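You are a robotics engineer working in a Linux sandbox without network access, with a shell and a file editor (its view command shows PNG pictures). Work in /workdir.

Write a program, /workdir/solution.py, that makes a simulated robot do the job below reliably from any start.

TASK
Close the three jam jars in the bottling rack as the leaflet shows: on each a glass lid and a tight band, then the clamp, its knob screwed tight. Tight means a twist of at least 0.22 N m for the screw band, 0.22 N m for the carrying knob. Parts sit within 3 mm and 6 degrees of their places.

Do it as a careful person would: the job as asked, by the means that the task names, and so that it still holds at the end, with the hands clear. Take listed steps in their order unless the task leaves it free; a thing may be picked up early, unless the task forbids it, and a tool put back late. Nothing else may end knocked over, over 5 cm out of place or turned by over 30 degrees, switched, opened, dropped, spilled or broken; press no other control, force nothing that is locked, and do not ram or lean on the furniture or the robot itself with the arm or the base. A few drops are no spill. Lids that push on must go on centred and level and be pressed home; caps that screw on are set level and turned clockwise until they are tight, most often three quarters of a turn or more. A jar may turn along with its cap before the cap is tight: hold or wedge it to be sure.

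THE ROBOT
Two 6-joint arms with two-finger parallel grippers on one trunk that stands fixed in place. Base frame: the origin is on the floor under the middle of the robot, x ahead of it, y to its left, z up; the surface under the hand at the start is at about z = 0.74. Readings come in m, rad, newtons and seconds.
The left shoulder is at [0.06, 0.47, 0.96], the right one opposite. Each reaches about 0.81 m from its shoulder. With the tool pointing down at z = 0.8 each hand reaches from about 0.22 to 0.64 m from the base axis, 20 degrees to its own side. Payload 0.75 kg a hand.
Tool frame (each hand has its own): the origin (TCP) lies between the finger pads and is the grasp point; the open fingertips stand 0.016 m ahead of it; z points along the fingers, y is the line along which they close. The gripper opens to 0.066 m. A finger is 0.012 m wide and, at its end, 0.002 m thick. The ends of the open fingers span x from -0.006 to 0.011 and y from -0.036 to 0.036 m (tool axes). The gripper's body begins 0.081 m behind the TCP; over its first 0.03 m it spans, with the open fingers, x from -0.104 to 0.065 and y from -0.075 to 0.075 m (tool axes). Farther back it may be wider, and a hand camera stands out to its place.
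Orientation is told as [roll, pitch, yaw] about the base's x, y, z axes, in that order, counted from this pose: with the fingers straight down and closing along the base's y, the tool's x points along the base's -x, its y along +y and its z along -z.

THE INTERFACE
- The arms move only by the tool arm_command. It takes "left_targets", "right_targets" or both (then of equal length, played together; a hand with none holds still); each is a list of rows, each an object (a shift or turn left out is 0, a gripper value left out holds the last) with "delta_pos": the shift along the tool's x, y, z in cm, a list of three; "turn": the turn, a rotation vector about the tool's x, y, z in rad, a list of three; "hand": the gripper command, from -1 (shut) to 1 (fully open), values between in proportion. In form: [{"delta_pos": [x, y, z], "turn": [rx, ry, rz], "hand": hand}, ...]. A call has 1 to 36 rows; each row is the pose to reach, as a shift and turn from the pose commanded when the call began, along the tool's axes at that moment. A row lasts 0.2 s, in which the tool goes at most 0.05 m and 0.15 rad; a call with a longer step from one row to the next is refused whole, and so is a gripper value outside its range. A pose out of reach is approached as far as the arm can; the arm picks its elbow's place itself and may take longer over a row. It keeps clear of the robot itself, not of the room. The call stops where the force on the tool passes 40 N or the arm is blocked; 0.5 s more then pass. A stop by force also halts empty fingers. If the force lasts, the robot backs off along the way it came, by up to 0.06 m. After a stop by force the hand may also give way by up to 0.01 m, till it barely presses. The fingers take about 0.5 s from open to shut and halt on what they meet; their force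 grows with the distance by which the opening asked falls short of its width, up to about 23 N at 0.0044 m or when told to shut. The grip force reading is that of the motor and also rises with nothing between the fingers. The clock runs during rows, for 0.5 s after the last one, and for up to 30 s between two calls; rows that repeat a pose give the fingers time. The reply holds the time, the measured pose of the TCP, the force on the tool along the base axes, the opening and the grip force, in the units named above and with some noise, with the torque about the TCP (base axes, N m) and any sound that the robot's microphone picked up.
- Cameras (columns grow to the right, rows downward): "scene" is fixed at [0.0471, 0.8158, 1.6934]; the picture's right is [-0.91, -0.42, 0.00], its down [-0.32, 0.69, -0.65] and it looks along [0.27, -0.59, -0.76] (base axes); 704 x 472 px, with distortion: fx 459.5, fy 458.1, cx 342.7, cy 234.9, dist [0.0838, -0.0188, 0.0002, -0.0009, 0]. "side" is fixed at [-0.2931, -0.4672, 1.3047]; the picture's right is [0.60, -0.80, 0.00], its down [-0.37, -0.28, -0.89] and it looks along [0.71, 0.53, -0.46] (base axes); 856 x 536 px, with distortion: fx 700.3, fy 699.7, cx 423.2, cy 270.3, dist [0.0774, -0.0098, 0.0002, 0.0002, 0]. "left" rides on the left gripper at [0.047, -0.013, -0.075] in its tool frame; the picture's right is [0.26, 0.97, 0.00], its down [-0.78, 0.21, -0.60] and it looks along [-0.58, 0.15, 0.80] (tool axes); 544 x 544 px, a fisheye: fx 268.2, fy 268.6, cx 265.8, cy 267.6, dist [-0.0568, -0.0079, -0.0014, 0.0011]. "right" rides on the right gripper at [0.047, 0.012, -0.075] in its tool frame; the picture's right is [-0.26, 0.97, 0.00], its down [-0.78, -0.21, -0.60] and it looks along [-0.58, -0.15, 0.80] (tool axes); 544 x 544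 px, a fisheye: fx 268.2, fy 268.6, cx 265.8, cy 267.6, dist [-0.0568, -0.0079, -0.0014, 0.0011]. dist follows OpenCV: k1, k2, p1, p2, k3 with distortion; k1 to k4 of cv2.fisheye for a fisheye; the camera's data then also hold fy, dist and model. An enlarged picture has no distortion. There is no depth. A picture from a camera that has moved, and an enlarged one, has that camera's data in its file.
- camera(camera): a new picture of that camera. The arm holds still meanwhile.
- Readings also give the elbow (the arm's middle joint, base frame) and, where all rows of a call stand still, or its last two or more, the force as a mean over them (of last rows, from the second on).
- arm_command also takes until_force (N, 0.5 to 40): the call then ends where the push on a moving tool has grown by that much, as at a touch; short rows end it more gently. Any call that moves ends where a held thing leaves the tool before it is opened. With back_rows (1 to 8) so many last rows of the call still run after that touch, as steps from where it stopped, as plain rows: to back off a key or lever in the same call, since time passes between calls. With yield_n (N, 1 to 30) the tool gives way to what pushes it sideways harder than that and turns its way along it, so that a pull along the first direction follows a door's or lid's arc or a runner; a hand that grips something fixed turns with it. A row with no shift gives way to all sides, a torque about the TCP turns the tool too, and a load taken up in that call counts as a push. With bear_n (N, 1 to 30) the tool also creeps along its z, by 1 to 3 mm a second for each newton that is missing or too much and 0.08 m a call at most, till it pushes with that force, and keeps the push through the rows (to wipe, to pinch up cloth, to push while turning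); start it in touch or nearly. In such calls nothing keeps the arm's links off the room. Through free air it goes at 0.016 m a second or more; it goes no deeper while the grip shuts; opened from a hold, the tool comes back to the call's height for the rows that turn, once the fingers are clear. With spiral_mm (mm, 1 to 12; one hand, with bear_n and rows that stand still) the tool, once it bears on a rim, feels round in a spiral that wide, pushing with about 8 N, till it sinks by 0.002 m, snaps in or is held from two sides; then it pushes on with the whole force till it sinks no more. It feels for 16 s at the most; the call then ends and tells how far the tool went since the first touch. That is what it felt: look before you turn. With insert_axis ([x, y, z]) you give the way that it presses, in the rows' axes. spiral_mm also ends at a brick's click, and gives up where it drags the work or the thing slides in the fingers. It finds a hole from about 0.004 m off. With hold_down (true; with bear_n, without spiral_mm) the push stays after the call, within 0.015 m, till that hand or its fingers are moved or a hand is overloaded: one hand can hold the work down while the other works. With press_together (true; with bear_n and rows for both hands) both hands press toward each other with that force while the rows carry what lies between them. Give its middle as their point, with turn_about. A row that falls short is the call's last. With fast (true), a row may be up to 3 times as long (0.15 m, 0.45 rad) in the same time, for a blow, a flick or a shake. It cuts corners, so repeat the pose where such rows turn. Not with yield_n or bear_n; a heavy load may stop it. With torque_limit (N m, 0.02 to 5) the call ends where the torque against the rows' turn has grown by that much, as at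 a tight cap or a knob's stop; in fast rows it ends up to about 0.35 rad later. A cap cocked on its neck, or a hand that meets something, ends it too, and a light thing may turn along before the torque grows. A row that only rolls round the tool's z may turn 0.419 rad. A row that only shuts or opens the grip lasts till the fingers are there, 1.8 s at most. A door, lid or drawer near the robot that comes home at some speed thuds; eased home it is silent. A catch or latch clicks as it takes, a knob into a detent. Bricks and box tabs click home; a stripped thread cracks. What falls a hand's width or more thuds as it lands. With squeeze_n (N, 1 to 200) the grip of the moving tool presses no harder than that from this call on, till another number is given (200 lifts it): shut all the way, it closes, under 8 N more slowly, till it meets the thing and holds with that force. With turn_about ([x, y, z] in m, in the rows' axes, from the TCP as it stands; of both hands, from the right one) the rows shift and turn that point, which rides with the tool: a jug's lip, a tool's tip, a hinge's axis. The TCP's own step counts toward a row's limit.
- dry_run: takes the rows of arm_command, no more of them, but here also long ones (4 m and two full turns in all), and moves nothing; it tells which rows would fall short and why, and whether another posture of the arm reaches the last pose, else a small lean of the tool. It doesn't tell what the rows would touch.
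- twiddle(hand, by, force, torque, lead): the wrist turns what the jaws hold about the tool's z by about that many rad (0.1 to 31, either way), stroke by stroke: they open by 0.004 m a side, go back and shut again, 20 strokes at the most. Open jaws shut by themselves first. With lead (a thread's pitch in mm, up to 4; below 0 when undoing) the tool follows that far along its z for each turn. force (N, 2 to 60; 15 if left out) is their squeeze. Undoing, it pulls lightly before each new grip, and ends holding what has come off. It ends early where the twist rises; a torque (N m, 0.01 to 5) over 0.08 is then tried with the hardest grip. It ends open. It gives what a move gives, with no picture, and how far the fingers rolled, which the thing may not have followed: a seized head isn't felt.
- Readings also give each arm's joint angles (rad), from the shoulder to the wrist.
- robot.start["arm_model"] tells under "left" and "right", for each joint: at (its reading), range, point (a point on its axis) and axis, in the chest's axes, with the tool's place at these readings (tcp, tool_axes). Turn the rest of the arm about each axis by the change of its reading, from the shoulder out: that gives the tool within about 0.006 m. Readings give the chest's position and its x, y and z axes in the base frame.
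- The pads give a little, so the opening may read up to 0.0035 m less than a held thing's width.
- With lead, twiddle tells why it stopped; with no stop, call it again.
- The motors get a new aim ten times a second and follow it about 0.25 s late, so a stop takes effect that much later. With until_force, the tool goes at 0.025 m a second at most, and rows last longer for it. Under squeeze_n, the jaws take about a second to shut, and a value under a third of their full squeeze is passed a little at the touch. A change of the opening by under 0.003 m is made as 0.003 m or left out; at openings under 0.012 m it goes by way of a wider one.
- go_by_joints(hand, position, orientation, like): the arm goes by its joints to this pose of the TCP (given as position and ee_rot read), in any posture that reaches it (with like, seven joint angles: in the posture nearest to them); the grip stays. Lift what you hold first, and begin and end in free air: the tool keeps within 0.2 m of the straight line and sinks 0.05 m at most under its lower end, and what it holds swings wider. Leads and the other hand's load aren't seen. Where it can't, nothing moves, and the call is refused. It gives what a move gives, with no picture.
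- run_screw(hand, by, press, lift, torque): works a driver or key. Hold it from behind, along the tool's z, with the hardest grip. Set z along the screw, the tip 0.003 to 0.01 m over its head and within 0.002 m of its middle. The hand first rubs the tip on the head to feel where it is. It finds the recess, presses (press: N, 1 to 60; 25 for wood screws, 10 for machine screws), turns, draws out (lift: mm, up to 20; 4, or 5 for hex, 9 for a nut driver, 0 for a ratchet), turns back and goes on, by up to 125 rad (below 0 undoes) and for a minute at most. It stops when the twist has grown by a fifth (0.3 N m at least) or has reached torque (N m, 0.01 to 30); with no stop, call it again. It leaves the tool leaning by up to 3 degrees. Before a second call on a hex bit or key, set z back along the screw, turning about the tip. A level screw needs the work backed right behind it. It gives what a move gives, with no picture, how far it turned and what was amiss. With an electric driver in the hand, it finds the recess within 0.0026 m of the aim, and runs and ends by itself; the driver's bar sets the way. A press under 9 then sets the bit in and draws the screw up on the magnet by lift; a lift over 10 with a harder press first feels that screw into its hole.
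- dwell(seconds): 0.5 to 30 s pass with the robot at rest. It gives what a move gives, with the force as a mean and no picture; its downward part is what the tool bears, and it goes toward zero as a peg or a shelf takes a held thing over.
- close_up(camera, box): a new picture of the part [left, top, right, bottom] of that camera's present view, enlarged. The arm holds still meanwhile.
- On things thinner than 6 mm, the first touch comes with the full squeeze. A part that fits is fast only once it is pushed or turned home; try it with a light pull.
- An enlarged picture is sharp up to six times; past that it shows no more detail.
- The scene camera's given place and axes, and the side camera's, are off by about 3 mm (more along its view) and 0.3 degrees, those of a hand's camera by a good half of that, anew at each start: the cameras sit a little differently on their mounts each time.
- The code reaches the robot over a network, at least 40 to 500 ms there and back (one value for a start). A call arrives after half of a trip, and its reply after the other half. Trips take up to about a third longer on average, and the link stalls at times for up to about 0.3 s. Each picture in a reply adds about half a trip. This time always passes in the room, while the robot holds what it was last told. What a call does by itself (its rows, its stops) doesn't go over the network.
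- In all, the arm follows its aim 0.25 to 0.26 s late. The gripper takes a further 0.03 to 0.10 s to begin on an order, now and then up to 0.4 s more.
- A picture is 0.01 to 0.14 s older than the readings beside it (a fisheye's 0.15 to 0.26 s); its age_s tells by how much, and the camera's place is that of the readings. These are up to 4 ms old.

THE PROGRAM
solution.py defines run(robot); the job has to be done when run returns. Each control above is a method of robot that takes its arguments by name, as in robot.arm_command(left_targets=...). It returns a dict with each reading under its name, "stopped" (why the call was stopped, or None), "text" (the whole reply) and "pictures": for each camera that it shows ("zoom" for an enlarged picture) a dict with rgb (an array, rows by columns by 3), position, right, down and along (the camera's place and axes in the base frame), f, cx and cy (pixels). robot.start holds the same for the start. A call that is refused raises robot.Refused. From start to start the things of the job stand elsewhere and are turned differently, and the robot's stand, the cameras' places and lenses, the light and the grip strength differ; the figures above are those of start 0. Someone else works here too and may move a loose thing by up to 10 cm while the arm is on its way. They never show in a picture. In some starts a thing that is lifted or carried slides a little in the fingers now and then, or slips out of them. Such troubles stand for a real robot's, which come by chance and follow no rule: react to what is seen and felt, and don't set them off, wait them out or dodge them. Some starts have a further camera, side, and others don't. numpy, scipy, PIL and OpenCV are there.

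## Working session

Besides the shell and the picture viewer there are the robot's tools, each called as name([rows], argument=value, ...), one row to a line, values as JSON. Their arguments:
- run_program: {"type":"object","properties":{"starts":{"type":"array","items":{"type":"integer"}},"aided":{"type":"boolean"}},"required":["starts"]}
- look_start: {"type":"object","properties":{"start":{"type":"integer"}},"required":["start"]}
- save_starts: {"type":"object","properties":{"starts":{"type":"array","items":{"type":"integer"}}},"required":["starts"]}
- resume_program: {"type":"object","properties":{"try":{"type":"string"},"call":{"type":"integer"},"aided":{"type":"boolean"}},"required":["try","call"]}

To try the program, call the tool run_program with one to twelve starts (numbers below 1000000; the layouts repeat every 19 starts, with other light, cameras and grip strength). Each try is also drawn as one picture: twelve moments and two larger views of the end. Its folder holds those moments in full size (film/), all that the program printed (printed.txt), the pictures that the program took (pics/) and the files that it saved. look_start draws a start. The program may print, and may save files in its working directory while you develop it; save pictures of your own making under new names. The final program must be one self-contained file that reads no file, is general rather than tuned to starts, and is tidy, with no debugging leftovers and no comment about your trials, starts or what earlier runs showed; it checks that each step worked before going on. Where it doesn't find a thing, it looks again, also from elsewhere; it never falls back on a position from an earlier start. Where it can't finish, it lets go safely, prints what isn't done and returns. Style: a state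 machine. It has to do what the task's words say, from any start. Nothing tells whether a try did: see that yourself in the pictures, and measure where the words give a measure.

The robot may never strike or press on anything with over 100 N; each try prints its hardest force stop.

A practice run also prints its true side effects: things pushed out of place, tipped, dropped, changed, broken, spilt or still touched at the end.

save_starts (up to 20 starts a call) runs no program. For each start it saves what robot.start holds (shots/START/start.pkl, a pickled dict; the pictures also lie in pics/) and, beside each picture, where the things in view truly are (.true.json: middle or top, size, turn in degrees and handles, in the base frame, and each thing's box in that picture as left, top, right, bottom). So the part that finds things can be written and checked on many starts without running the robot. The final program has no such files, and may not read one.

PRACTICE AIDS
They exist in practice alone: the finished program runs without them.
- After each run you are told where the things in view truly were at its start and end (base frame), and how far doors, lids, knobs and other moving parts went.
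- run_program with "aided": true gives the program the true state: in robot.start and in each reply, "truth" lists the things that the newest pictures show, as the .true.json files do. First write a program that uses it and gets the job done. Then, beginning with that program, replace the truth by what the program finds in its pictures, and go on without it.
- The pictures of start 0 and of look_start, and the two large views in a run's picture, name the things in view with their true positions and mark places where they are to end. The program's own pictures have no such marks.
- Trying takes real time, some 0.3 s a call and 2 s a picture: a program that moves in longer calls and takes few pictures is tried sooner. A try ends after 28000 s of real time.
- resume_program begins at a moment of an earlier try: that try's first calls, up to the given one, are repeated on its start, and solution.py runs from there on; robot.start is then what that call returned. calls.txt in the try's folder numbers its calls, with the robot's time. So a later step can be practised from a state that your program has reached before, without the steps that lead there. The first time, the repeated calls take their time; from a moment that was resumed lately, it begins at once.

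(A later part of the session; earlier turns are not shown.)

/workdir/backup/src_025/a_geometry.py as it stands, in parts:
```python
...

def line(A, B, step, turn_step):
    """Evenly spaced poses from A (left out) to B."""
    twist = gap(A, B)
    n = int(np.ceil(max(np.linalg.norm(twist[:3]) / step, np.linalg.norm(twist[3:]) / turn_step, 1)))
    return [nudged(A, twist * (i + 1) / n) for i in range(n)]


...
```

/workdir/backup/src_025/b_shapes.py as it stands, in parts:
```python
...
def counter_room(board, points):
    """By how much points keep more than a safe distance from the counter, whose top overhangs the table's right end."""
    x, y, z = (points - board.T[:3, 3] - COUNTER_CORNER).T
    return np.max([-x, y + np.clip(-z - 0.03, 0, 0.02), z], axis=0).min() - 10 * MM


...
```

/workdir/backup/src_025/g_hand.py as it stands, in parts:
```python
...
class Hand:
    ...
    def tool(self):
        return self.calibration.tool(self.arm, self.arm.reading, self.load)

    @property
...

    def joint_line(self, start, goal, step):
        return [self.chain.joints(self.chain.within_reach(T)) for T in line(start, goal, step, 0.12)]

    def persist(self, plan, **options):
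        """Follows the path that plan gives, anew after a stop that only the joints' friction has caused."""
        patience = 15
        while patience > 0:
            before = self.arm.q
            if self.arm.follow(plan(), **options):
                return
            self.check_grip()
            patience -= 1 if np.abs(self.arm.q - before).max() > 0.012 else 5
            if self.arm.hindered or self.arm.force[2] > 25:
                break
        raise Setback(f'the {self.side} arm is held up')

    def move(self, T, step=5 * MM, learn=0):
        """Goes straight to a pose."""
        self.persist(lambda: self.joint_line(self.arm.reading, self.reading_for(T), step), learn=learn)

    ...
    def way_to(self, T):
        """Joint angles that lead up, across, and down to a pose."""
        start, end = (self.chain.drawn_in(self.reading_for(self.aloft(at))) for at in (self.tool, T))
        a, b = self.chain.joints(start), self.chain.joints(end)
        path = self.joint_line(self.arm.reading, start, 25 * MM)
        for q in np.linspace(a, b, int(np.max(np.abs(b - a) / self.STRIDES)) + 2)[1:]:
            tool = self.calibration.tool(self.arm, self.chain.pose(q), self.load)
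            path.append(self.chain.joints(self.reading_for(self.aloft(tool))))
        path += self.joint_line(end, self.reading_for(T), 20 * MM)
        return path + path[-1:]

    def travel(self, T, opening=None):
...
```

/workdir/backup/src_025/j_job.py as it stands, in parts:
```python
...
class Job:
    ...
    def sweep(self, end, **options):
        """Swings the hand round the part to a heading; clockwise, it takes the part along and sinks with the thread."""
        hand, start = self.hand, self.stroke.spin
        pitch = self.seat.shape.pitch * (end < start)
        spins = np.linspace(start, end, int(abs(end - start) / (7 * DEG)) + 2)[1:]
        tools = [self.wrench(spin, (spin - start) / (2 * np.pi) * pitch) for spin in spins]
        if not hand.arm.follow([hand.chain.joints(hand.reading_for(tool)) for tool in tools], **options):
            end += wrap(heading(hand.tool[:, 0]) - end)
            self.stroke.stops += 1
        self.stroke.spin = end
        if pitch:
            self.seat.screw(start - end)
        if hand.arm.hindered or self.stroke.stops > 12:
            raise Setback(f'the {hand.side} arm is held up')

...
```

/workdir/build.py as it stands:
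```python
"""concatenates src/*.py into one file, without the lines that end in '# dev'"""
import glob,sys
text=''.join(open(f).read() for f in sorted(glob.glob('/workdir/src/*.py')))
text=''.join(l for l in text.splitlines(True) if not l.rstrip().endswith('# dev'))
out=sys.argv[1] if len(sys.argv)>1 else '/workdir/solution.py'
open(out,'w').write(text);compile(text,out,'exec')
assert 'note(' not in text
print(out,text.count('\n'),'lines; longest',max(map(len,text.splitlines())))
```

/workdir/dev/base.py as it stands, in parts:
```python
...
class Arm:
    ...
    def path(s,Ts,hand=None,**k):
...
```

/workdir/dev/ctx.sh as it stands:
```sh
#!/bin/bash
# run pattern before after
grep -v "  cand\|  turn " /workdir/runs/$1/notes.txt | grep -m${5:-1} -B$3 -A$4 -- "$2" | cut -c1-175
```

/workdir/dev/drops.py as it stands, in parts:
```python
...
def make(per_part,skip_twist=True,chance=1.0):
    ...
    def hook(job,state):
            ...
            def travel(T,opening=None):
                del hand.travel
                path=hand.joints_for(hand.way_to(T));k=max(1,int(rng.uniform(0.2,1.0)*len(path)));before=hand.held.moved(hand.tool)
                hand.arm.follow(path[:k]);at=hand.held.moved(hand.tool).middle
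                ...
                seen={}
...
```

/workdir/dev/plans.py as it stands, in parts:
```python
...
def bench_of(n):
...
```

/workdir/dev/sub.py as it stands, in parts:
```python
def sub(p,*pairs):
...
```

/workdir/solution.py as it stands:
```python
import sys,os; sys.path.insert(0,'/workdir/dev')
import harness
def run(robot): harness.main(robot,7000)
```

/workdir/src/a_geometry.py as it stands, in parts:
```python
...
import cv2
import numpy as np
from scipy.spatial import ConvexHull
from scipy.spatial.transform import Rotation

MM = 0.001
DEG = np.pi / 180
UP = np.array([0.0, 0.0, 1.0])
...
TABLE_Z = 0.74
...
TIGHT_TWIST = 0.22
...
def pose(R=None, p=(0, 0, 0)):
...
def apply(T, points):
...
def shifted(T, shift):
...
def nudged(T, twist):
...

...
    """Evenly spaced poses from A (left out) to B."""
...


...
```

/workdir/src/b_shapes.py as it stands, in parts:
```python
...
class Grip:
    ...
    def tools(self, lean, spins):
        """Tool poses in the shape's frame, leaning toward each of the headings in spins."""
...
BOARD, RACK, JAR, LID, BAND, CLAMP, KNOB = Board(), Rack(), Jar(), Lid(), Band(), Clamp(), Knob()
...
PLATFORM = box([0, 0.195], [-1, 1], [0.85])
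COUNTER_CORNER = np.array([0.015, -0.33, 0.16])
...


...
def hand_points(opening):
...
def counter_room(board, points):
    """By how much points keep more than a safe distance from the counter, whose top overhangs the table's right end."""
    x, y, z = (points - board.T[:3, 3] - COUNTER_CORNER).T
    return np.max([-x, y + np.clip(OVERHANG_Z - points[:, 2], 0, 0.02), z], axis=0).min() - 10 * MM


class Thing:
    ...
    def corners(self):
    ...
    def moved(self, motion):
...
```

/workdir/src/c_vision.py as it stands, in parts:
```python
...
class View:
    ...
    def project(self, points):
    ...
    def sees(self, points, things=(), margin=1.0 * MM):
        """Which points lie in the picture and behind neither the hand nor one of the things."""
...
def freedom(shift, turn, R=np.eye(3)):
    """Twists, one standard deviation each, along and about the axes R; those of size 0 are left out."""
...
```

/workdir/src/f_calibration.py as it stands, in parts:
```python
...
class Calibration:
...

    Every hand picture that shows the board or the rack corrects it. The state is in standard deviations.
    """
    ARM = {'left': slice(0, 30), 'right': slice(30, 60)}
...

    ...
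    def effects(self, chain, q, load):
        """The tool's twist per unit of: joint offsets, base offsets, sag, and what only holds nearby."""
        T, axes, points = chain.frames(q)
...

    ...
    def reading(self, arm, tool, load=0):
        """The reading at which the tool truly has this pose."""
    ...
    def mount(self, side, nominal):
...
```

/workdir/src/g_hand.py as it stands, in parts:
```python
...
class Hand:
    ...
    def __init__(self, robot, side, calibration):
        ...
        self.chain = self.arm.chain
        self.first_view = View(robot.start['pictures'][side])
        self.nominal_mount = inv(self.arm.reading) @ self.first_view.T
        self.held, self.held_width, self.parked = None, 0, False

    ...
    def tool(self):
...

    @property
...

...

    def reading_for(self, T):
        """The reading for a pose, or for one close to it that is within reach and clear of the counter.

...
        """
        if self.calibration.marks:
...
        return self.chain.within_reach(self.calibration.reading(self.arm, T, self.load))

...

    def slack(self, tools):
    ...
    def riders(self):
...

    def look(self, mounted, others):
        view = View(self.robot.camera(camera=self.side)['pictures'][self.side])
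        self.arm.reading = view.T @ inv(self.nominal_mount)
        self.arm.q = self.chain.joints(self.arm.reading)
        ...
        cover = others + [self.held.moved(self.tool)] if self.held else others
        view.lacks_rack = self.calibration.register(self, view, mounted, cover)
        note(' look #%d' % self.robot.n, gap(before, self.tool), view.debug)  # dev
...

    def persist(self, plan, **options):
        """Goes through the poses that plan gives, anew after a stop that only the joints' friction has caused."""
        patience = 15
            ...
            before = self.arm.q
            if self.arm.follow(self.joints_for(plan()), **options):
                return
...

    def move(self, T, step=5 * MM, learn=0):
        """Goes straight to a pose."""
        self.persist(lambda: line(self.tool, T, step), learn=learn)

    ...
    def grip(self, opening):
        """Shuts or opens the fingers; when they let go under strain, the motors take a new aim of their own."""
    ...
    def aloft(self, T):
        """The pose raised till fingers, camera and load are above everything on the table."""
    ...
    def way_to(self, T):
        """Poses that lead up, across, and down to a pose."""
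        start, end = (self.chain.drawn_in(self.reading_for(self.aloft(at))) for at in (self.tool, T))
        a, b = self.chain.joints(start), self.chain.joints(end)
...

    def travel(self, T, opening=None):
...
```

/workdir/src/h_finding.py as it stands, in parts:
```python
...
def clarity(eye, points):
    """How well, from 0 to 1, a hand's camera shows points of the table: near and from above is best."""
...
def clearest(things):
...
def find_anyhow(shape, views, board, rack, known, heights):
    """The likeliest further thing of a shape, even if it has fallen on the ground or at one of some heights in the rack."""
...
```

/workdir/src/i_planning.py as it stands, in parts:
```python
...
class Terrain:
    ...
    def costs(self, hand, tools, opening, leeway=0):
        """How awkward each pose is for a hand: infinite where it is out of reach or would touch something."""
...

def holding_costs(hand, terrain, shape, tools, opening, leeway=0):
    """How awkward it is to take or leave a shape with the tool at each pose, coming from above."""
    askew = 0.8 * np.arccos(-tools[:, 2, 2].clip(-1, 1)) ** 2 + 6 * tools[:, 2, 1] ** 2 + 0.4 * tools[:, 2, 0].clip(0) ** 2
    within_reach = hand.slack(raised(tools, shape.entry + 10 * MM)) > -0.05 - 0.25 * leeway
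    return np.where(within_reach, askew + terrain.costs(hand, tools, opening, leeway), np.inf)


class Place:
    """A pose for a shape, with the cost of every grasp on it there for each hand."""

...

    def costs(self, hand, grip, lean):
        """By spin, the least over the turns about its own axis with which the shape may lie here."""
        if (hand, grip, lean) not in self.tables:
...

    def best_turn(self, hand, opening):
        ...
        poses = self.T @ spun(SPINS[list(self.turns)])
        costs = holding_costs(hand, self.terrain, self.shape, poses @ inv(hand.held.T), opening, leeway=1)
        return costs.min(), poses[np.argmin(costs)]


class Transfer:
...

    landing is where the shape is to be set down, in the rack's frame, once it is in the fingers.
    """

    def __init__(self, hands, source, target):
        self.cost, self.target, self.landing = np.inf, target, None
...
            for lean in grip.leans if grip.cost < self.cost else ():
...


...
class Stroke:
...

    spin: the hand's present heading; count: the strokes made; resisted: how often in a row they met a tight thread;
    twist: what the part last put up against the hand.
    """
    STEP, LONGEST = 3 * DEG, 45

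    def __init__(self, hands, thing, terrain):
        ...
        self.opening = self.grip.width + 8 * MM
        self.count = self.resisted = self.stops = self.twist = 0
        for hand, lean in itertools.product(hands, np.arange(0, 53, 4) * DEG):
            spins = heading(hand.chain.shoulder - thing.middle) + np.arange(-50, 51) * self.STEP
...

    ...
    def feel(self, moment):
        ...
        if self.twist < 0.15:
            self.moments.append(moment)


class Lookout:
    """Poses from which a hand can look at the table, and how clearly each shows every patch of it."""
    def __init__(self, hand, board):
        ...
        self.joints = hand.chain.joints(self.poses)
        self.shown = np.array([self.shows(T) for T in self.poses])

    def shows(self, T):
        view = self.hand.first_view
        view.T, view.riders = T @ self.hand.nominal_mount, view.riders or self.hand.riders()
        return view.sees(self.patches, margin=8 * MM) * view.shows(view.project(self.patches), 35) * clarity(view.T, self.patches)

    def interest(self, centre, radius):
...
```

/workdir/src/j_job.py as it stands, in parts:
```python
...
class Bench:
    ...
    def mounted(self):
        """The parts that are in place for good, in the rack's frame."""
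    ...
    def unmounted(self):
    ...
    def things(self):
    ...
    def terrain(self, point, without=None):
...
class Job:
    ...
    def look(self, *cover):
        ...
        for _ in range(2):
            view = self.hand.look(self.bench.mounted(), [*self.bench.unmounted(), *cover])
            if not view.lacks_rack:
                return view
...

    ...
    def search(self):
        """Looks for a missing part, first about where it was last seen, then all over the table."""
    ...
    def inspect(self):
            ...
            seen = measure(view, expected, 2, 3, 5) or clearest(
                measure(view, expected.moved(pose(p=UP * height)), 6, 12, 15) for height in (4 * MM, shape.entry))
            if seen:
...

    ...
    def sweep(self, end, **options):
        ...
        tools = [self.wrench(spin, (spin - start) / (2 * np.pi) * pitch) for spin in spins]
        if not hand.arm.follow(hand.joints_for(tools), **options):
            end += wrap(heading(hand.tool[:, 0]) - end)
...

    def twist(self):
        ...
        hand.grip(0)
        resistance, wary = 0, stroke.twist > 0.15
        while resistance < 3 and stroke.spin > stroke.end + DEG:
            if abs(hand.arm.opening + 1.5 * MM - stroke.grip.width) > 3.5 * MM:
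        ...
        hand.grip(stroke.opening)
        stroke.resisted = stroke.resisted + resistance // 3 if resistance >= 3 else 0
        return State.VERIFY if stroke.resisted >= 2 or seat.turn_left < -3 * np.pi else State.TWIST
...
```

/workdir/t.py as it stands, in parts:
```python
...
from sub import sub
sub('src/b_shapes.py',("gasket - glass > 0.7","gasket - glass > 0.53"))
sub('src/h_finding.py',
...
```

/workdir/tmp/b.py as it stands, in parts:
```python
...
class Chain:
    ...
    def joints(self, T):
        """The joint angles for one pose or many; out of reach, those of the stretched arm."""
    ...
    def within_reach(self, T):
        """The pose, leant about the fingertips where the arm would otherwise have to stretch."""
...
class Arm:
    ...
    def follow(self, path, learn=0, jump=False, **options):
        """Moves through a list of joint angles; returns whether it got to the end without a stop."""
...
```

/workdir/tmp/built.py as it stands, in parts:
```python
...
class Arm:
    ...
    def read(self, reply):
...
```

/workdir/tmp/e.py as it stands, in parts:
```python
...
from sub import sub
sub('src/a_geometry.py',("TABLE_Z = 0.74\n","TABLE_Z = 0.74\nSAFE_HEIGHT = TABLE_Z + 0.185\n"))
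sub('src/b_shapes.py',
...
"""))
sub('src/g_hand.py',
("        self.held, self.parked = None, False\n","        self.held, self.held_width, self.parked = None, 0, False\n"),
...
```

```bash
cd /workdir; python3 - <<'EOF'
import sys; sys.path.insert(0,'dev')
from sub import sub
sub('src/g_hand.py',
('''        return self.calibration.tool(self.arm, self.arm.reading, self.load)
''','''        return self.true_pose(self.arm.reading)
'''),
('''    def reading_for(self, T):
        """The reading for a pose, or for one close to it that is within reach and clear of the counter."""
        if self.calibration.marks:
            room = counter_room(self.calibration.marks[BOARD], apply(T, hand_points(self.arm.opening)))
            T = shifted(T, [0, np.clip(-room, 0, 0.03), 0])
        return self.chain.within_reach(self.calibration.reading(self.arm, T, self.load))
''','''    def true_pose(self, reading):
        return self.calibration.tool(self.arm, reading, self.load)

    def reading_for(self, T):
        """The reading for a pose, or for one close to it that is within reach and clear of the counter.

        A load is kept beside the counter's top, never under or over it.
        """
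        if self.calibration.marks:
            points = [apply(T, hand_points(self.arm.opening))]
            points += [self.held.moved(T).corners() * [1, 1, 0] + UP * OVERHANG_Z] if self.held else []
            T = shifted(T, [0, np.clip(-counter_room(self.calibration.marks[BOARD], np.vstack(points)), 0, 0.035), 0])
        return self.chain.within_reach(self.calibration.reading(self.arm, T, self.load))

    def joints_for(self, tools):
        return [self.chain.joints(self.reading_for(T)) for T in tools]
'''),
('''    def joint_line(self, start, goal, step):
        return [self.chain.joints(self.chain.within_reach(T)) for T in line(start, goal, step, 0.12)]

''',''),
('''        """Follows the path that plan gives, anew''','''        """Goes through the poses that plan gives, anew'''),
('self.arm.follow(plan(), **options)','self.arm.follow(self.joints_for(plan()), **options)'),
('self.joint_line(self.arm.reading, self.reading_for(T), step)','line(self.tool, T, step)'),
('''        """Joint angles that lead up''','''        """Poses that lead up'''),
('''        path = self.joint_line(self.arm.reading, start, 25 * MM)
        for q in np.linspace(a, b, int(np.max(np.abs(b - a) / self.STRIDES)) + 2)[1:]:
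            tool = self.calibration.tool(self.arm, self.chain.pose(q), self.load)
            path.append(self.chain.joints(self.reading_for(self.aloft(tool))))
        path += self.joint_line(end, self.reading_for(T), 20 * MM)
        return path + path[-1:]
''','''        steps = np.linspace(a, b, int(np.max(np.abs(b - a) / self.STRIDES)) + 2)[1:]
        across = [self.aloft(self.true_pose(self.chain.pose(q))) for q in steps]
        return line(self.tool, self.true_pose(start), 25 * MM) + across + line(self.true_pose(end), T, 20 * MM) + [T]
'''))
sub('src/a_geometry.py',('def line(A, B, step, turn_step):','def line(A, B, step, turn_step=0.12):'))
sub('src/j_job.py',('hand.arm.follow([hand.chain.joints(hand.reading_for(tool)) for tool in tools], **options)','hand.arm.follow(hand.joints_for(tools), **options)'))
sub('src/b_shapes.py',('''COUNTER_CORNER = np.array([0.015, -0.33, 0.16])
''','''COUNTER_CORNER = np.array([0.015, -0.33, 0.16])
OVERHANG_Z = TABLE_Z + 0.13
'''),
('y + np.clip(-z - 0.03, 0, 0.02)','y + np.clip(OVERHANG_Z - points[:, 2], 0, 0.02)'))
sub('dev/drops.py',('path=hand.way_to(T)','path=hand.joints_for(hand.way_to(T))'))
EOF
bash dev/ctx.sh 025_start431 "missed the jar" 14 75 | grep -v "fallen\| look" | cut -c1-190;  bash dev/ctx.sh 025_start431 "held up" 22 3 | cut -c1-250
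```

```text
INSPECT t=213 #90
  measure n152 q0.49 x0.3 (-0.1 -0.4 0.2 20 8.9 -22) jar(461 50 799) t1 <err(-0.4 -0.4 0.2) t0 y-0.3>
  seated (-0.4 0.4 0.3) 1.28 -1.27
CHOOSE t=213 #91
 route jar(723 232 764) t86 <err(-16.1 3.7 -0.9) t90> 2.35 left h63 lean48 (461 157 762)
APPROACH t=213 #91
  measure n200 q0.26 x1.3 (-1.8 -0.2 0.3 -52 15.9 -31) jar(722 232 764) t86 <err(-17.9 3.5 -0.6) t90>
GRASP t=222 #93
  settle (0.0 0.2 -0.7) #96
  down (-1.6 1.5 -2.7) (-12.8 5.7 5.7)
  settle (0.4 -0.2 -0.8) #99
  shut 0.00 (-1.5 0.4 -2.0) jar(722 232 764) t86 <err(-17.9 3.5 -0.6) t90>
!!! SETBACK the fingers have missed the jar
RECOVER t=231 #100
CHOOSE t=237 #104
SEARCH t=237 #104
  either 0.33 jar(741 228 763) t91 <err(1.2 -0.5 -2.2) t90> 0.17 jar(739 228 762) t86 <err(-0.2 0.2 -3.5) t90>
CHOOSE t=254 #111
 route jar(741 228 763) t91 <err(1.2 -0.5 -2.2) t90> 6.50 left h34 lean138 (302 63 765)
APPROACH t=254 #111
  measure n166 q0.38 x0.4 (-1.3 0.5 0.5 -3.0 -11.4 -14.1) jar(739 228 763) t90 <err(-0.1 0.0 -1.7) t90>
GRASP t=272 #113
  settle (-0.5 -0.2 -1.6) #116
  down (-0.5 -1.8 1.2) (-22 11.2 8.0)
  settle (0.3 1.0 0.5) #119
  shut 56.70 (0.6 0.3 0.8) jar(739 228 763) t90 <err(-0.1 0.0 -1.7) t90>
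  measure n96 q0.50 x2.2 (-2.2 0.5 0.5 35 -7.1 9.2) jar(737 230 788) t91 <err(-1.0 1.5 0.1) t91>
CARRY t=283 #122
  place cost 0.61 (302 63 765)
 ## 123 arm_command stopped in row 4 (left hand): the force on the tool passed its limit at 40 N (the readings are from after the stop); the commanded pose is now the measured
   resync #124
 ## 125 arm_command stopped in row 4 (left hand): the force on the tool passed its limit at 40 N (the readings are from after the stop); the commanded pose is now the measured
   resync #126
 ## 127 arm_command stopped in row 4 (left hand): the force on the tool passed its limit at 40 N (the readings are from after the stop); the commanded pose is now the measured
   resync #128
 ## 129 arm_command stopped in row 4 (left hand): the force on the tool passed its limit at 40 N (the readings are from after the stop); the commanded pose is now the measured
   resync #130
 ## 131 arm_command stopped in row 4 (left hand): the force on the tool passed its limit at 40 N (the readings are from after the stop); the commanded pose is now the measured
   resync #132
  measure n96 q0.51 x0.0 (-0.0 0.3 0.1 4.8 -3.3 0.1) jar(304 29 955) t90 <err(0.3 -0.9 0.7) t90>
ALIGN t=301 #134
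  measure n96 q0.53 x0.0 (0.1 -0.1 0.1 -3.2 -1.9 1.8) jar(302 25 785) t90 <err(-0.4 -0.4 0.6) t90>
LOWER t=307 #138
  down (0.4 -0.5 -0.3) (-3.0 2.6 6.2)
  measure n128 q0.44 x1.4 (0.4 -0.4 1.6 -50 -1.7 13.7) jar(303 25 767) t87 <err(0.5 -0.2 1.8) t90>
  measure n158 q0.18 x4.8 (0.1 -5.5 -5.7 125 -31 55) jar(303 21 762) t49 <err(0.3 -4.3 -3.2) t90>
  measure n141 q0.28 x9.2 (-0.6 -3.9 -1.2 434 1.8 -57) jar(302 22 766) t83 <err(-0.4 -3.3 0.6) t90>
  measure n128 q0.48 x2.4 (0.4 -0.7 0.6 235 -0.6 3.8) jar(303 25 767) t87 <err(0.5 -0.4 1.7) t90>
  measure n128 q0.48 x0.4 (0.4 -0.5 1.4 -44 -1.3 13.4) jar(303 25 767) t87 <err(0.5 -0.4 1.7) t90>
  measure n96 q0.38 x4.7 (0.8 -0.6 1.8 -309 -1.6 34) jar(303 25 766) t88 <err(0.8 -0.3 1.2) t90>
  measure n96 q0.25 x8.4 (1.0 -2.2 -2.8 -392 65 55) jar(304 24 761) t99 <err(1.0 -1.6 -4.1) t90>
  measure n148 q0.18 x14.1 (0.0 4.5 -12.8 -66 -166 -58) jar(303 31 750) t134 <err(0.0 5.7 -14.8) t90>
  down (0.1 -1.7 -0.1) (-3.0 2.6 6.2)
CHOOSE t=316 #144
 route jar(303 25 767) t87 <err(0.5 -0.4 1.7) t90> 2.44 right h63 lean48 (302 129 740)
APPROACH t=316 #144
  measure n200 q0.45 x1.1 (0.3 -0.4 -1.7 50 10.9 -11.2) jar(303 24 765) t90 <err(0.7 -0.8 0.0) t90>
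GRASP t=331 #147
  settle (0.2 0.4 -0.5) #149
  down (0.8 0.4 1.2) (-7.5 -10.1 8.1)
  settle (0.8 -0.2 -0.3) #152
  shut 41.60 (1.2 1.3 1.4) jar(303 24 765) t90 <err(-0.3 -1.8 0.0) t90>
  measure n188 q0.10 x3.1 (-1.5 0.6 -1.4 -38 -4.4 -10.5) jar(300 23 793) t88 <err(-1.5 3.2 13.7) t62>
  measure n184 q0.47 x8.3 (0.5 4.7 5.1 352 15.6 5.6) jar(302 18.8 780) t62 <err(0.4 -1.3 0.9) t62>
  measure n181 q0.50 x0.6 (0.4 0.0 -0.9 94 8.6 12.8) jar(302 18.8 779) t63 <err(0.3 -1.3 0.4) t62>
  measure n181 q0.43 x6.5 (0.3 -2.8 -9.0 -136 15.2 8.3) jar(302 19.0 778) t66 <err(0.3 -1.1 -1.1) t62>
  measure n180 q0.36 x26.1 (-0.1 -3.7 -17.8 -363 23 -8.1) jar(301 19.1 776) t69 <err(-0.1 -1.0 -2.8) t62>
  measure n154 q0.14 x8.7 (0.3 -4.4 -4.4 339 155 100) jar(302 17.4 797) t126 <err(0.3 -2.8 17.8) t62>
  measure n153 q0.15 x7.4 (0.5 -2.6 -7.6 175 173 159) jar(302 16.3 800) t132 <err(0.5 -3.9 21) t62>
  measure n161 q0.12 x4.8 (1.5 -1.5 2.7 110 103 173) jar(303 12.7 816) t144 <err(1.7 -7.5 37) t62>
CARRY t=342 #155
  place cost 0.12 (302 129 740)
  measure n181 q0.10 x0.6 (0.5 0.9 -0.5 -11.5 22 -2.4) jar(304 131 961) t1 <err(-6.9 -15.5 -4.9) t29>
  measure n148 q0.42 x2.0 (-0.4 0.5 -1.5 -175 90 1.8) jar(310 148 969) t38 <err(-0.5 1.6 3.1) t29>
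  measure n161 q0.46 x1.0 (1.1 3.0 1.2 -68 35 11.4) jar(309 145 967) t29 <err(-1.1 -0.7 1.1) t29>
  measure n161 q0.45 x8.8 (3.6 9.1 4.3 189 -69 4.2) jar(309 145 967) t29 <err(-1.1 -0.7 1.0) t29>
  measure n164 q0.18 x10.8 (3.5 6.5 6.8 243 -100 -217) jar(307 136 968) t17 <err(-4.0 -9.9 2.4) t29>
 look #731 (0.2 -0.1 -0.1 -0.6 0.3 0.1)  rack n530 q0.49 x1 board n172 q0.71 x0
  fallen clamp (672 -200 768) 1.09 clamp(672 -200 760) t2 <err(1.4 0.2 0.3) t0 y0.1>
  fallen clamp (434 -58 768) 1.09 clamp(672 -200 760) t2 <err(1.4 0.2 0.3) t0 y0.1>
  fallen clamp (544 140 778) 1.09 clamp(672 -200 760) t2 <err(1.4 0.2 0.3) t0 y0.1>
  either 0.33 clamp(672 -200 760) t2 <err(1.4 0.2 0.3) t0 y0.1> 0.19 clamp(668 -202 756) t175 <err(-1.8 -1.4 -3.9) t0 y-1.1>
 look #735 (-0.2 0.1 -0.2 -0.7 -0.1 0.4)  rack n316 q0.54 x2 board n152 q0.72 x2
 look #737 (0.3 0.2 0.2 0.3 0.4 -0.5)  rack n510 q0.50 x3 board n158 q0.66 x4
 look #739 (0.0 -0.3 -0.1 -0.7 -0.3 -0.1)  rack n202 q0.52 x0 board n158 q0.70 x0
 look #741 (-0.0 0.1 0.0 0.6 -0.5 -0.2)  rack n698 q0.53 x1 board n126 q0.68 x2
 look #743 (-0.1 0.1 0.4 0.4 1.1 -1.2)  rack n740 q0.56 x3 board n137 q0.67 x2
  fallen clamp (672 -200 768) 1.17 clamp(671 -201 762) t2 <err(0.6 -0.3 1.7) t0 y-0.0>
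  fallen clamp (434 -58 768) 1.17 clamp(671 -201 762) t2 <err(0.6 -0.3 1.7) t0 y-0.0>
  fallen clamp (542 68 778) 1.17 clamp(671 -201 762) t2 <err(0.6 -0.3 1.7) t0 y-0.0>
  fallen clamp (452 14.0 778) 1.17 clamp(671 -201 762) t2 <err(0.6 -0.3 1.7) t0 y-0.0>
  either 0.35 clamp(671 -201 762) t2 <err(0.6 -0.3 1.7) t0 y-0.0> 0.21 clamp(669 -202 756) t175 <err(-1.8 -1.5 -3.5) t0 y-0.7>
CHOOSE t=1667 #743
 route clamp(671 -201 762) t2 <err(0.6 -0.3 1.7) t0 y-0.0> 4.40 right h8 lean54 (303 204 740)
APPROACH t=1667 #743
 look #745 (0.0 -0.1 -0.3 -1.0 -0.3 1.1)  rack n0 q0.00 x0 board n12 q0.32 x3
  measure n160 q0.46 x3.6 (-1.6 0.0 -4.3 6.2 33 -0.8) clamp(669 -201 757) t0 <err(-1.0 -0.3 -2.6) t0 y-0.1>
GRASP t=1702 #745
 ## 746 arm_command right hand out of reach, approached as far as the arm can: row 1 (row 1: joint 2 at its end (1 is at the shoulder); short by 0.022 m and 0.035 rad)
!!! SETBACK the right arm is held up
RECOVER t=1704 #746
   resync #749
CHOOSE t=1710 #751
```

```bash
cd /workdir; python3 build.py tmp/built.py; awk 'length>120 {print FILENAME": "FNR": "$0}' src/*.py | grep -v '# dev$'; python3 -m pyflakes tmp/built.py 2>&1 | head; python3 - <<'EOF'
import ast,re,collections
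s=open('/workdir/tmp/built.py').read();t=ast.parse(s)
names=set()
for n in ast.walk(t):
    if isinstance(n,(ast.FunctionDef,ast.ClassDef)): names.add(n.name)
    if isinstance(n,ast.Name) and isinstance(n.ctx,ast.Store): names.add(n.id)
    if isinstance(n,ast.Attribute) and isinstance(n.ctx,ast.Store): names.add(n.attr)
    if isinstance(n,ast.arg): names.add(n.arg)
print([n for n in names if len(re.findall(r'\b%s\b'%n,s))<2])
EOF
```

```text
tmp/built.py 1939 lines; longest 130
src/b_shapes.py: 137:               for height, depth, cost in ((34, 12, 1), (23, 6, 1.6), (14, 3, 2.6)) for width, first in ((58, 4), (50, 0))]
src/c_vision.py: 8:     return np.stack([0 * r, b - r, 1.5 * r - 2.4 * g + 0.9 * b, (r + g) / 2 - b, -(r + g + b) / 3, 1.4 * g - r], axis=-1)
src/c_vision.py: 36:             skew = np.stack([2 * k[2] * x * y + k[3] * (r2 + 2 * x * x), 2 * k[3] * x * y + k[2] * (r2 + 2 * y * y)], -1)
src/d_kinematics.py: 45:         rise = np.arctan2(np.hypot(x, y), z) - np.arctan2(self.fore * np.sin(bend), self.upper + self.fore * np.cos(bend))
src/f_calibration.py: 36:         return nudged(reading, self.effects(arm.chain, arm.chain.joints(reading), load) @ self.x[self.ARM[arm.side]][:24])
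src/h_finding.py: 126:             if thing.merit > shape.enough and all(np.linalg.norm(other.middle - thing.middle) > 0.03 for other in others):
src/h_finding.py: 141:     """The likeliest further thing of a shape, even if it has fallen on the ground or at one of some heights in the rack."""
src/h_finding.py: 162:     """Yields the board and the rack, turned about as yaw tells, if a fixed camera shows it with what is mounted on it."""
src/h_finding.py: 166:         rack = clearest(search([view], things, freedom([0.012, 0.012, 0], [0, 0, 7 * DEG]), spot).found for things in groups)
src/i_planning.py: 50:     askew = 0.8 * np.arccos(-tools[:, 2, 2].clip(-1, 1)) ** 2 + 6 * tools[:, 2, 1] ** 2 + 0.4 * tools[:, 2, 0].clip(0) ** 2
src/i_planning.py: 70:                 costs[downward] = holding_costs(hand, self.terrain, self.shape, tools[downward], grip.opening, self.leeway)
src/i_planning.py: 206:         return view.sees(self.patches, margin=8 * MM) * view.shows(view.project(self.patches), 35) * clarity(view.T, self.patches)
src/j_job.py: 84:         return find_anyhow(seat.shape, views, self.board, self.rack, self.things(), sorted({10 * MM, 32 * MM, seat.T[2, 3]}))
src/j_job.py: 501:             resistance = resistance + sum(stroke.twist > TIGHT_TWIST * np.array([1, 1.5, 2.3])) if stroke.twist > 0.08 else 0
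python3.13: No module named pyflakes
['choose', 'approach', 'locate', 'inspect', 'verify', 'carry', 'recover', 'align', 'engage', 'survey']
```

```bash
cd /workdir; python3 - <<'EOF'
import sys,glob; sys.path.insert(0,'dev')
from sub import sub
for f in glob.glob('src/*.py'):
    s=open(f).read();open(f,'w').write(s.replace('np.linalg.norm(','norm('))
sub('src/a_geometry.py',('import numpy as np\n','import numpy as np\nfrom numpy.linalg import norm\n'))
sub('src/b_shapes.py',('''(14, 3, 2.6)) for width''','''(14, 3, 2.6))
              for width'''))
sub('src/c_vision.py',
('''    return np.stack([0 * r, b - r, 1.5 * r - 2.4 * g + 0.9 * b, (r + g) / 2 - b, -(r + g + b) / 3, 1.4 * g - r], axis=-1)
''','''    cues = [0 * r, b - r, 1.5 * r - 2.4 * g + 0.9 * b, (r + g) / 2 - b, -(r + g + b) / 3, 1.4 * g - r]
    return np.stack(cues, axis=-1)
'''),
('''            skew = np.stack([2 * k[2] * x * y + k[3] * (r2 + 2 * x * x), 2 * k[3] * x * y + k[2] * (r2 + 2 * y * y)], -1)
''','''            skew = np.stack([2 * k[2] * x * y + k[3] * (r2 + 2 * x * x),
                             2 * k[3] * x * y + k[2] * (r2 + 2 * y * y)], axis=-1)
'''))
sub('src/d_kinematics.py',
('''        rise = np.arctan2(np.hypot(x, y), z) - np.arctan2(self.fore * np.sin(bend), self.upper + self.fore * np.cos(bend))
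''','''        fold = np.arctan2(self.fore * np.sin(bend), self.upper + self.fore * np.cos(bend))
        rise = np.arctan2(np.hypot(x, y), z) - fold
'''))
sub('src/f_calibration.py',
('''        return nudged(reading, self.effects(arm.chain, arm.chain.joints(reading), load) @ self.x[self.ARM[arm.side]][:24])
''','''        errors = self.x[self.ARM[arm.side]][:24]
        return nudged(reading, self.effects(arm.chain, arm.chain.joints(reading), load) @ errors)
'''),
('''    Every hand picture that shows the board or the rack corrects it. The state is in standard deviations.
''','''    Every hand picture that shows the board or the rack corrects it. The state x is in standard deviations;
    each arm has six numbers for each of: its joints, its base, its sag, what only holds nearby, its camera's mount.
'''),
('''        """The tool's twist per unit of: joint offsets, base offsets, sag, and what only holds nearby."""''',
 '''        """The tool's twist per unit of each of an arm's errors."""'''))
sub('src/h_finding.py',
('''"""The likeliest further thing of a shape, even if it has fallen on the ground or at one of some heights in the rack."""''',
 '''"""The likeliest further thing of a shape, even if it has fallen: to the ground, or to heights in the rack."""'''),
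('''"""Yields the board and the rack, turned about as yaw tells, if a fixed camera shows it with what is mounted on it."""''',
 '''"""Yields the board and the rack, at about that yaw, if a fixed camera shows it with what is mounted on it."""'''),
('''        rack = clearest(search([view], things, freedom([0.012, 0.012, 0], [0, 0, 7 * DEG]), spot).found for things in groups)
''','''        basis = freedom([0.012, 0.012, 0], [0, 0, 7 * DEG])
        rack = clearest(search([view], things, basis, spot).found for things in groups)
'''))
sub('src/i_planning.py',
('''    askew = 0.8 * np.arccos(-tools[:, 2, 2].clip(-1, 1)) ** 2 + 6 * tools[:, 2, 1] ** 2 + 0.4 * tools[:, 2, 0].clip(0) ** 2
''','''    camera_up, finger_up, tips_up = tools[:, 2, :3].T.clip(-1, 1)
    askew = 0.8 * np.arccos(-tips_up) ** 2 + 6 * finger_up ** 2 + 0.4 * camera_up.clip(0) ** 2
'''),
('''holding_costs(hand, self.terrain, self.shape, tools[downward], grip.opening, self.leeway)
''','''self.holding_costs(hand, tools[downward], grip.opening, self.leeway)
'''),
('holding_costs(hand, self.terrain, self.shape, poses @','self.holding_costs(hand, poses @'),
('''        self.shown = np.array([self.shows(T) for T in self.poses])

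    def shows(self, T):
        view = self.hand.first_view
        view.T, view.riders = T @ self.hand.nominal_mount, view.riders or self.hand.riders()
        return view.sees(self.patches, margin=8 * MM) * view.shows(view.project(self.patches), 35) * clarity(view.T, self.patches)
''','''        view, shown = hand.lens, []
        view.riders = hand.riders()
        for T in self.poses:
            view.T = T @ hand.nominal_mount
            in_sight = view.sees(self.patches, margin=8 * MM) & view.shows(view.project(self.patches), 35)
            shown.append(in_sight * clarity(view.T, self.patches))
        self.shown = np.array(shown)
'''),
('''        self.cost, self.target, self.landing = np.inf, target, None
''','''        self.cost, self.target = np.inf, target
        self.hand = self.grip = self.grasp = self.landing = None
'''),
('''    landing is where the shape''','''    grasp is the tool's pose in the shape's frame; landing is where the shape'''),
(''' is to be set down, in the rack's frame, once it is in the fingers.''',''' is to be set down, in the rack's frame.'''),
('''    twist: what the part last put up against the hand.
''','''    twist: what the part last put up against the hand; resistance: how long and how hard it has done so.
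'''),
('''        self.count = self.resisted = self.stops = self.twist = 0
''','''        self.count = self.resisted = self.stops = self.twist = self.resistance = 0
        self.hand = self.start = self.end = self.spin = None
'''),
('''            self.moments.append(moment)
''','''            self.moments.append(moment)
        steps = sum(self.twist > TIGHT_TWIST * np.array([1, 1.5, 2.3]))
        self.resistance = self.resistance + steps if self.twist > 0.08 else 0
'''))
s=open('src/i_planning.py').read()
a=s.index('def holding_costs(');b=s.index('class Place:')
body=s[a:b].rstrip()+'\n';s=s[:a]+s[b:]
body=''.join('    '+l for l in body.splitlines(True)).replace('(hand, terrain, shape, tools, opening, leeway=0)','(self, hand, tools, opening, leeway)').replace('shape.entry','self.shape.entry').replace('terrain.costs','self.terrain.costs').replace('leave a shape','leave the shape here')
s=s.replace('    def costs(self, hand, grip, lean):',body+'\n    def costs(self, hand, grip, lean):')
open('src/i_planning.py','w').write(s)
sub('src/g_hand.py',('self.first_view = View','self.lens = View'),('@ self.first_view.T','@ self.lens.T'),
('''    def look(self, mounted, others):
''','''    def look(self, mounted, others):
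        """A picture at its true pose, and whether the rack is missing from it."""
'''),
('view.lacks_rack = self','lacks_rack = self'),('        return view\n','        return view, lacks_rack\n'))
sub('src/j_job.py',
('''        return find_anyhow(seat.shape, views, self.board, self.rack, self.things(), sorted({10 * MM, 32 * MM, seat.T[2, 3]}))
''','''        heights = sorted({10 * MM, 32 * MM, seat.T[2, 3]})
        return find_anyhow(seat.shape, views, self.board, self.rack, self.things(), heights)
'''),
('''            view = self.hand.look(self.bench.mounted(), [*self.bench.unmounted(), *cover])
            if not view.lacks_rack:''','''            view, lacks_rack = self.hand.look(self.bench.mounted(), [*self.bench.unmounted(), *cover])
            if not lacks_rack:'''),
('''        resistance, wary = 0, stroke.twist > 0.15
        while resistance < 3''','''        stroke.resistance, wary = 0, stroke.twist > 0.15
        while stroke.resistance < 3'''),
('''            resistance = resistance + sum(stroke.twist > TIGHT_TWIST * np.array([1, 1.5, 2.3])) if stroke.twist > 0.08 else 0
''',''),
('stroke.resisted + resistance // 3 if resistance >= 3 else 0','stroke.resisted + stroke.resistance // 3 if stroke.resistance >= 3 else 0'))
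EOF
python3 build.py tmp/built.py; awk 'length>120 {print FILENAME": "FNR": "$0}' src/*.py | grep -v '# dev$'; sed -n 45,100p src/i_planning.py; cd dev; python3 plans.py all 13; python3 - <<'EOF'
from plans import *
j=bench_of(13);h=j.hands[0];L=Lookout(h,j.bench.board);print(L.shown.shape,L.shown.max())
t=time.time();p=h.joints_for(h.way_to(L.poses[5]));print(len(p),time.time()-t);print(np.array(p).round(2))
EOF
```

```text
tmp/built.py 1953 lines; longest 120
        return costs


class Place:
    """A pose for a shape, with the cost of every grasp on it there for each hand."""

    def __init__(self, shape, T, terrain, turns=(0,), falls_to=None, is_seat=False, leeway=0):
        self.shape, self.T, self.terrain, self.turns = shape, T, terrain, turns
        self.falls_to, self.is_seat, self.leeway = falls_to, is_seat, leeway
        self.entry = shape.entry if is_seat else 3 * MM
        self.tables = {}

    def holding_costs(self, hand, tools, opening, leeway):
        """How awkward it is to take or leave the shape here with the tool at each pose, coming from above."""
        camera_up, finger_up, tips_up = tools[:, 2, :3].T.clip(-1, 1)
        askew = 0.8 * np.arccos(-tips_up) ** 2 + 6 * finger_up ** 2 + 0.4 * camera_up.clip(0) ** 2
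        within_reach = hand.slack(raised(tools, self.shape.entry + 10 * MM)) > -0.05 - 0.25 * leeway
        return np.where(within_reach, askew + self.terrain.costs(hand, tools, opening, leeway), np.inf)

    def costs(self, hand, grip, lean):
        """By spin, the least over the turns about its own axis with which the shape may lie here."""
        if (hand, grip, lean) not in self.tables:
            costs, tools = np.full(len(SPINS), np.inf), self.T @ grip.tools(lean, SPINS)
            downward = grip.allowed & (tools[:, 2, 2] < -0.25) & (np.abs(tools[:, 2, 1]) < 0.45)
            if downward.any():
                costs[downward] = self.holding_costs(hand, tools[downward], grip.opening, self.leeway)
            costs = np.resize(costs.reshape(len(self.turns), -1).min(axis=0), len(SPINS))
            self.tables[hand, grip, lean] = costs * (SEAT_WEIGHT if self.is_seat else 1)
        return self.tables[hand, grip, lean]

    def best_turn(self, hand, opening):
        """The cost and pose of the easiest way to lay down here what the hand holds."""
        poses = self.T @ spun(SPINS[list(self.turns)])
        costs = self.holding_costs(hand, poses @ inv(hand.held.T), opening, leeway=1)
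        return costs.min(), poses[np.argmin(costs)]


class Transfer:
    """The easiest way for one of the hands to take a shape from one place to another.

    grasp is the tool's pose in the shape's frame; landing is where the shape is to be set down, in the rack's frame.
    """

    def __init__(self, hands, source, target):
        self.cost, self.target = np.inf, target
        self.hand = self.grip = self.grasp = self.landing = None
        for grip, hand in itertools.product(source.shape.grips + source.shape.spare_grips * source.leeway, hands):
            for lean in grip.leans if grip.cost < self.cost else ():
                costs = source.costs(hand, grip, lean) + grip.cost
                if costs.min() < self.cost:
                    costs = costs + target.costs(hand, grip, lean)
                    if costs.min() < self.cost:
                        self.cost, self.hand, self.grip = costs.min(), hand, grip
                        self.grasp = grip.tools(lean, [SPINS[np.argmin(costs)]])[0]
                        self.text = '%s h%.0f lean%.0f' % (hand.side, grip.height / MM, lean / DEG)  # dev

13 16s j 0.3 l12 | j 0.0 l0 | l 0.3 l12 | l 0.0 l0 | l/ 0.6 l12 | b 0.3 l18 | b/ 0.0 r0 VIA | b 0.6 r24 | c 1.4 r48 VIA | k 0.5 l18
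(238, 660) 0.9999899139891736
23 0.23195695877075195
[[ 0.94  0.46  1.23 -0.    1.47  0.94]
 [ 0.93  0.45  1.24 -0.    1.47  0.82]
 [ 0.92  0.45  1.25 -0.    1.48  0.71]
 [ 0.92  0.44  1.27 -0.    1.49  0.59]
 [ 0.91  0.43  1.28 -0.    1.49  0.47]
 [ 0.9   0.42  1.3  -0.    1.5   0.36]
 [ 0.89  0.41  1.31 -0.    1.5   0.24]
 [ 0.88  0.41  1.33 -0.    1.51  0.12]
 [ 0.88  0.4   1.34 -0.    1.51  0.01]
 [ 0.87  0.39  1.36 -0.    1.52 -0.11]
 [ 0.86  0.38  1.37 -0.    1.52 -0.23]
 [ 0.85  0.38  1.39 -0.    1.53 -0.34]
 [ 0.84  0.37  1.4  -0.    1.53 -0.46]
 [ 0.83  0.36  1.42 -0.    1.54 -0.58]
 [ 0.83  0.35  1.43 -0.    1.55 -0.7 ]
 [ 0.82  0.34  1.45 -0.    1.55 -0.81]
 [ 0.81  0.34  1.46 -0.    1.56 -0.93]
 [ 0.8   0.33  1.48 -0.    1.56 -1.05]
 [ 0.79  0.32  1.49 -0.    1.57 -1.16]
 [ 0.78  0.31  1.5  -0.    1.57 -1.28]
 [ 0.78  0.31  1.52  0.    1.58 -1.4 ]
 [ 0.78  0.31  1.52  0.    1.58 -1.4 ]
 [ 0.78  0.31  1.52  0.    1.58 -1.4 ]]
```

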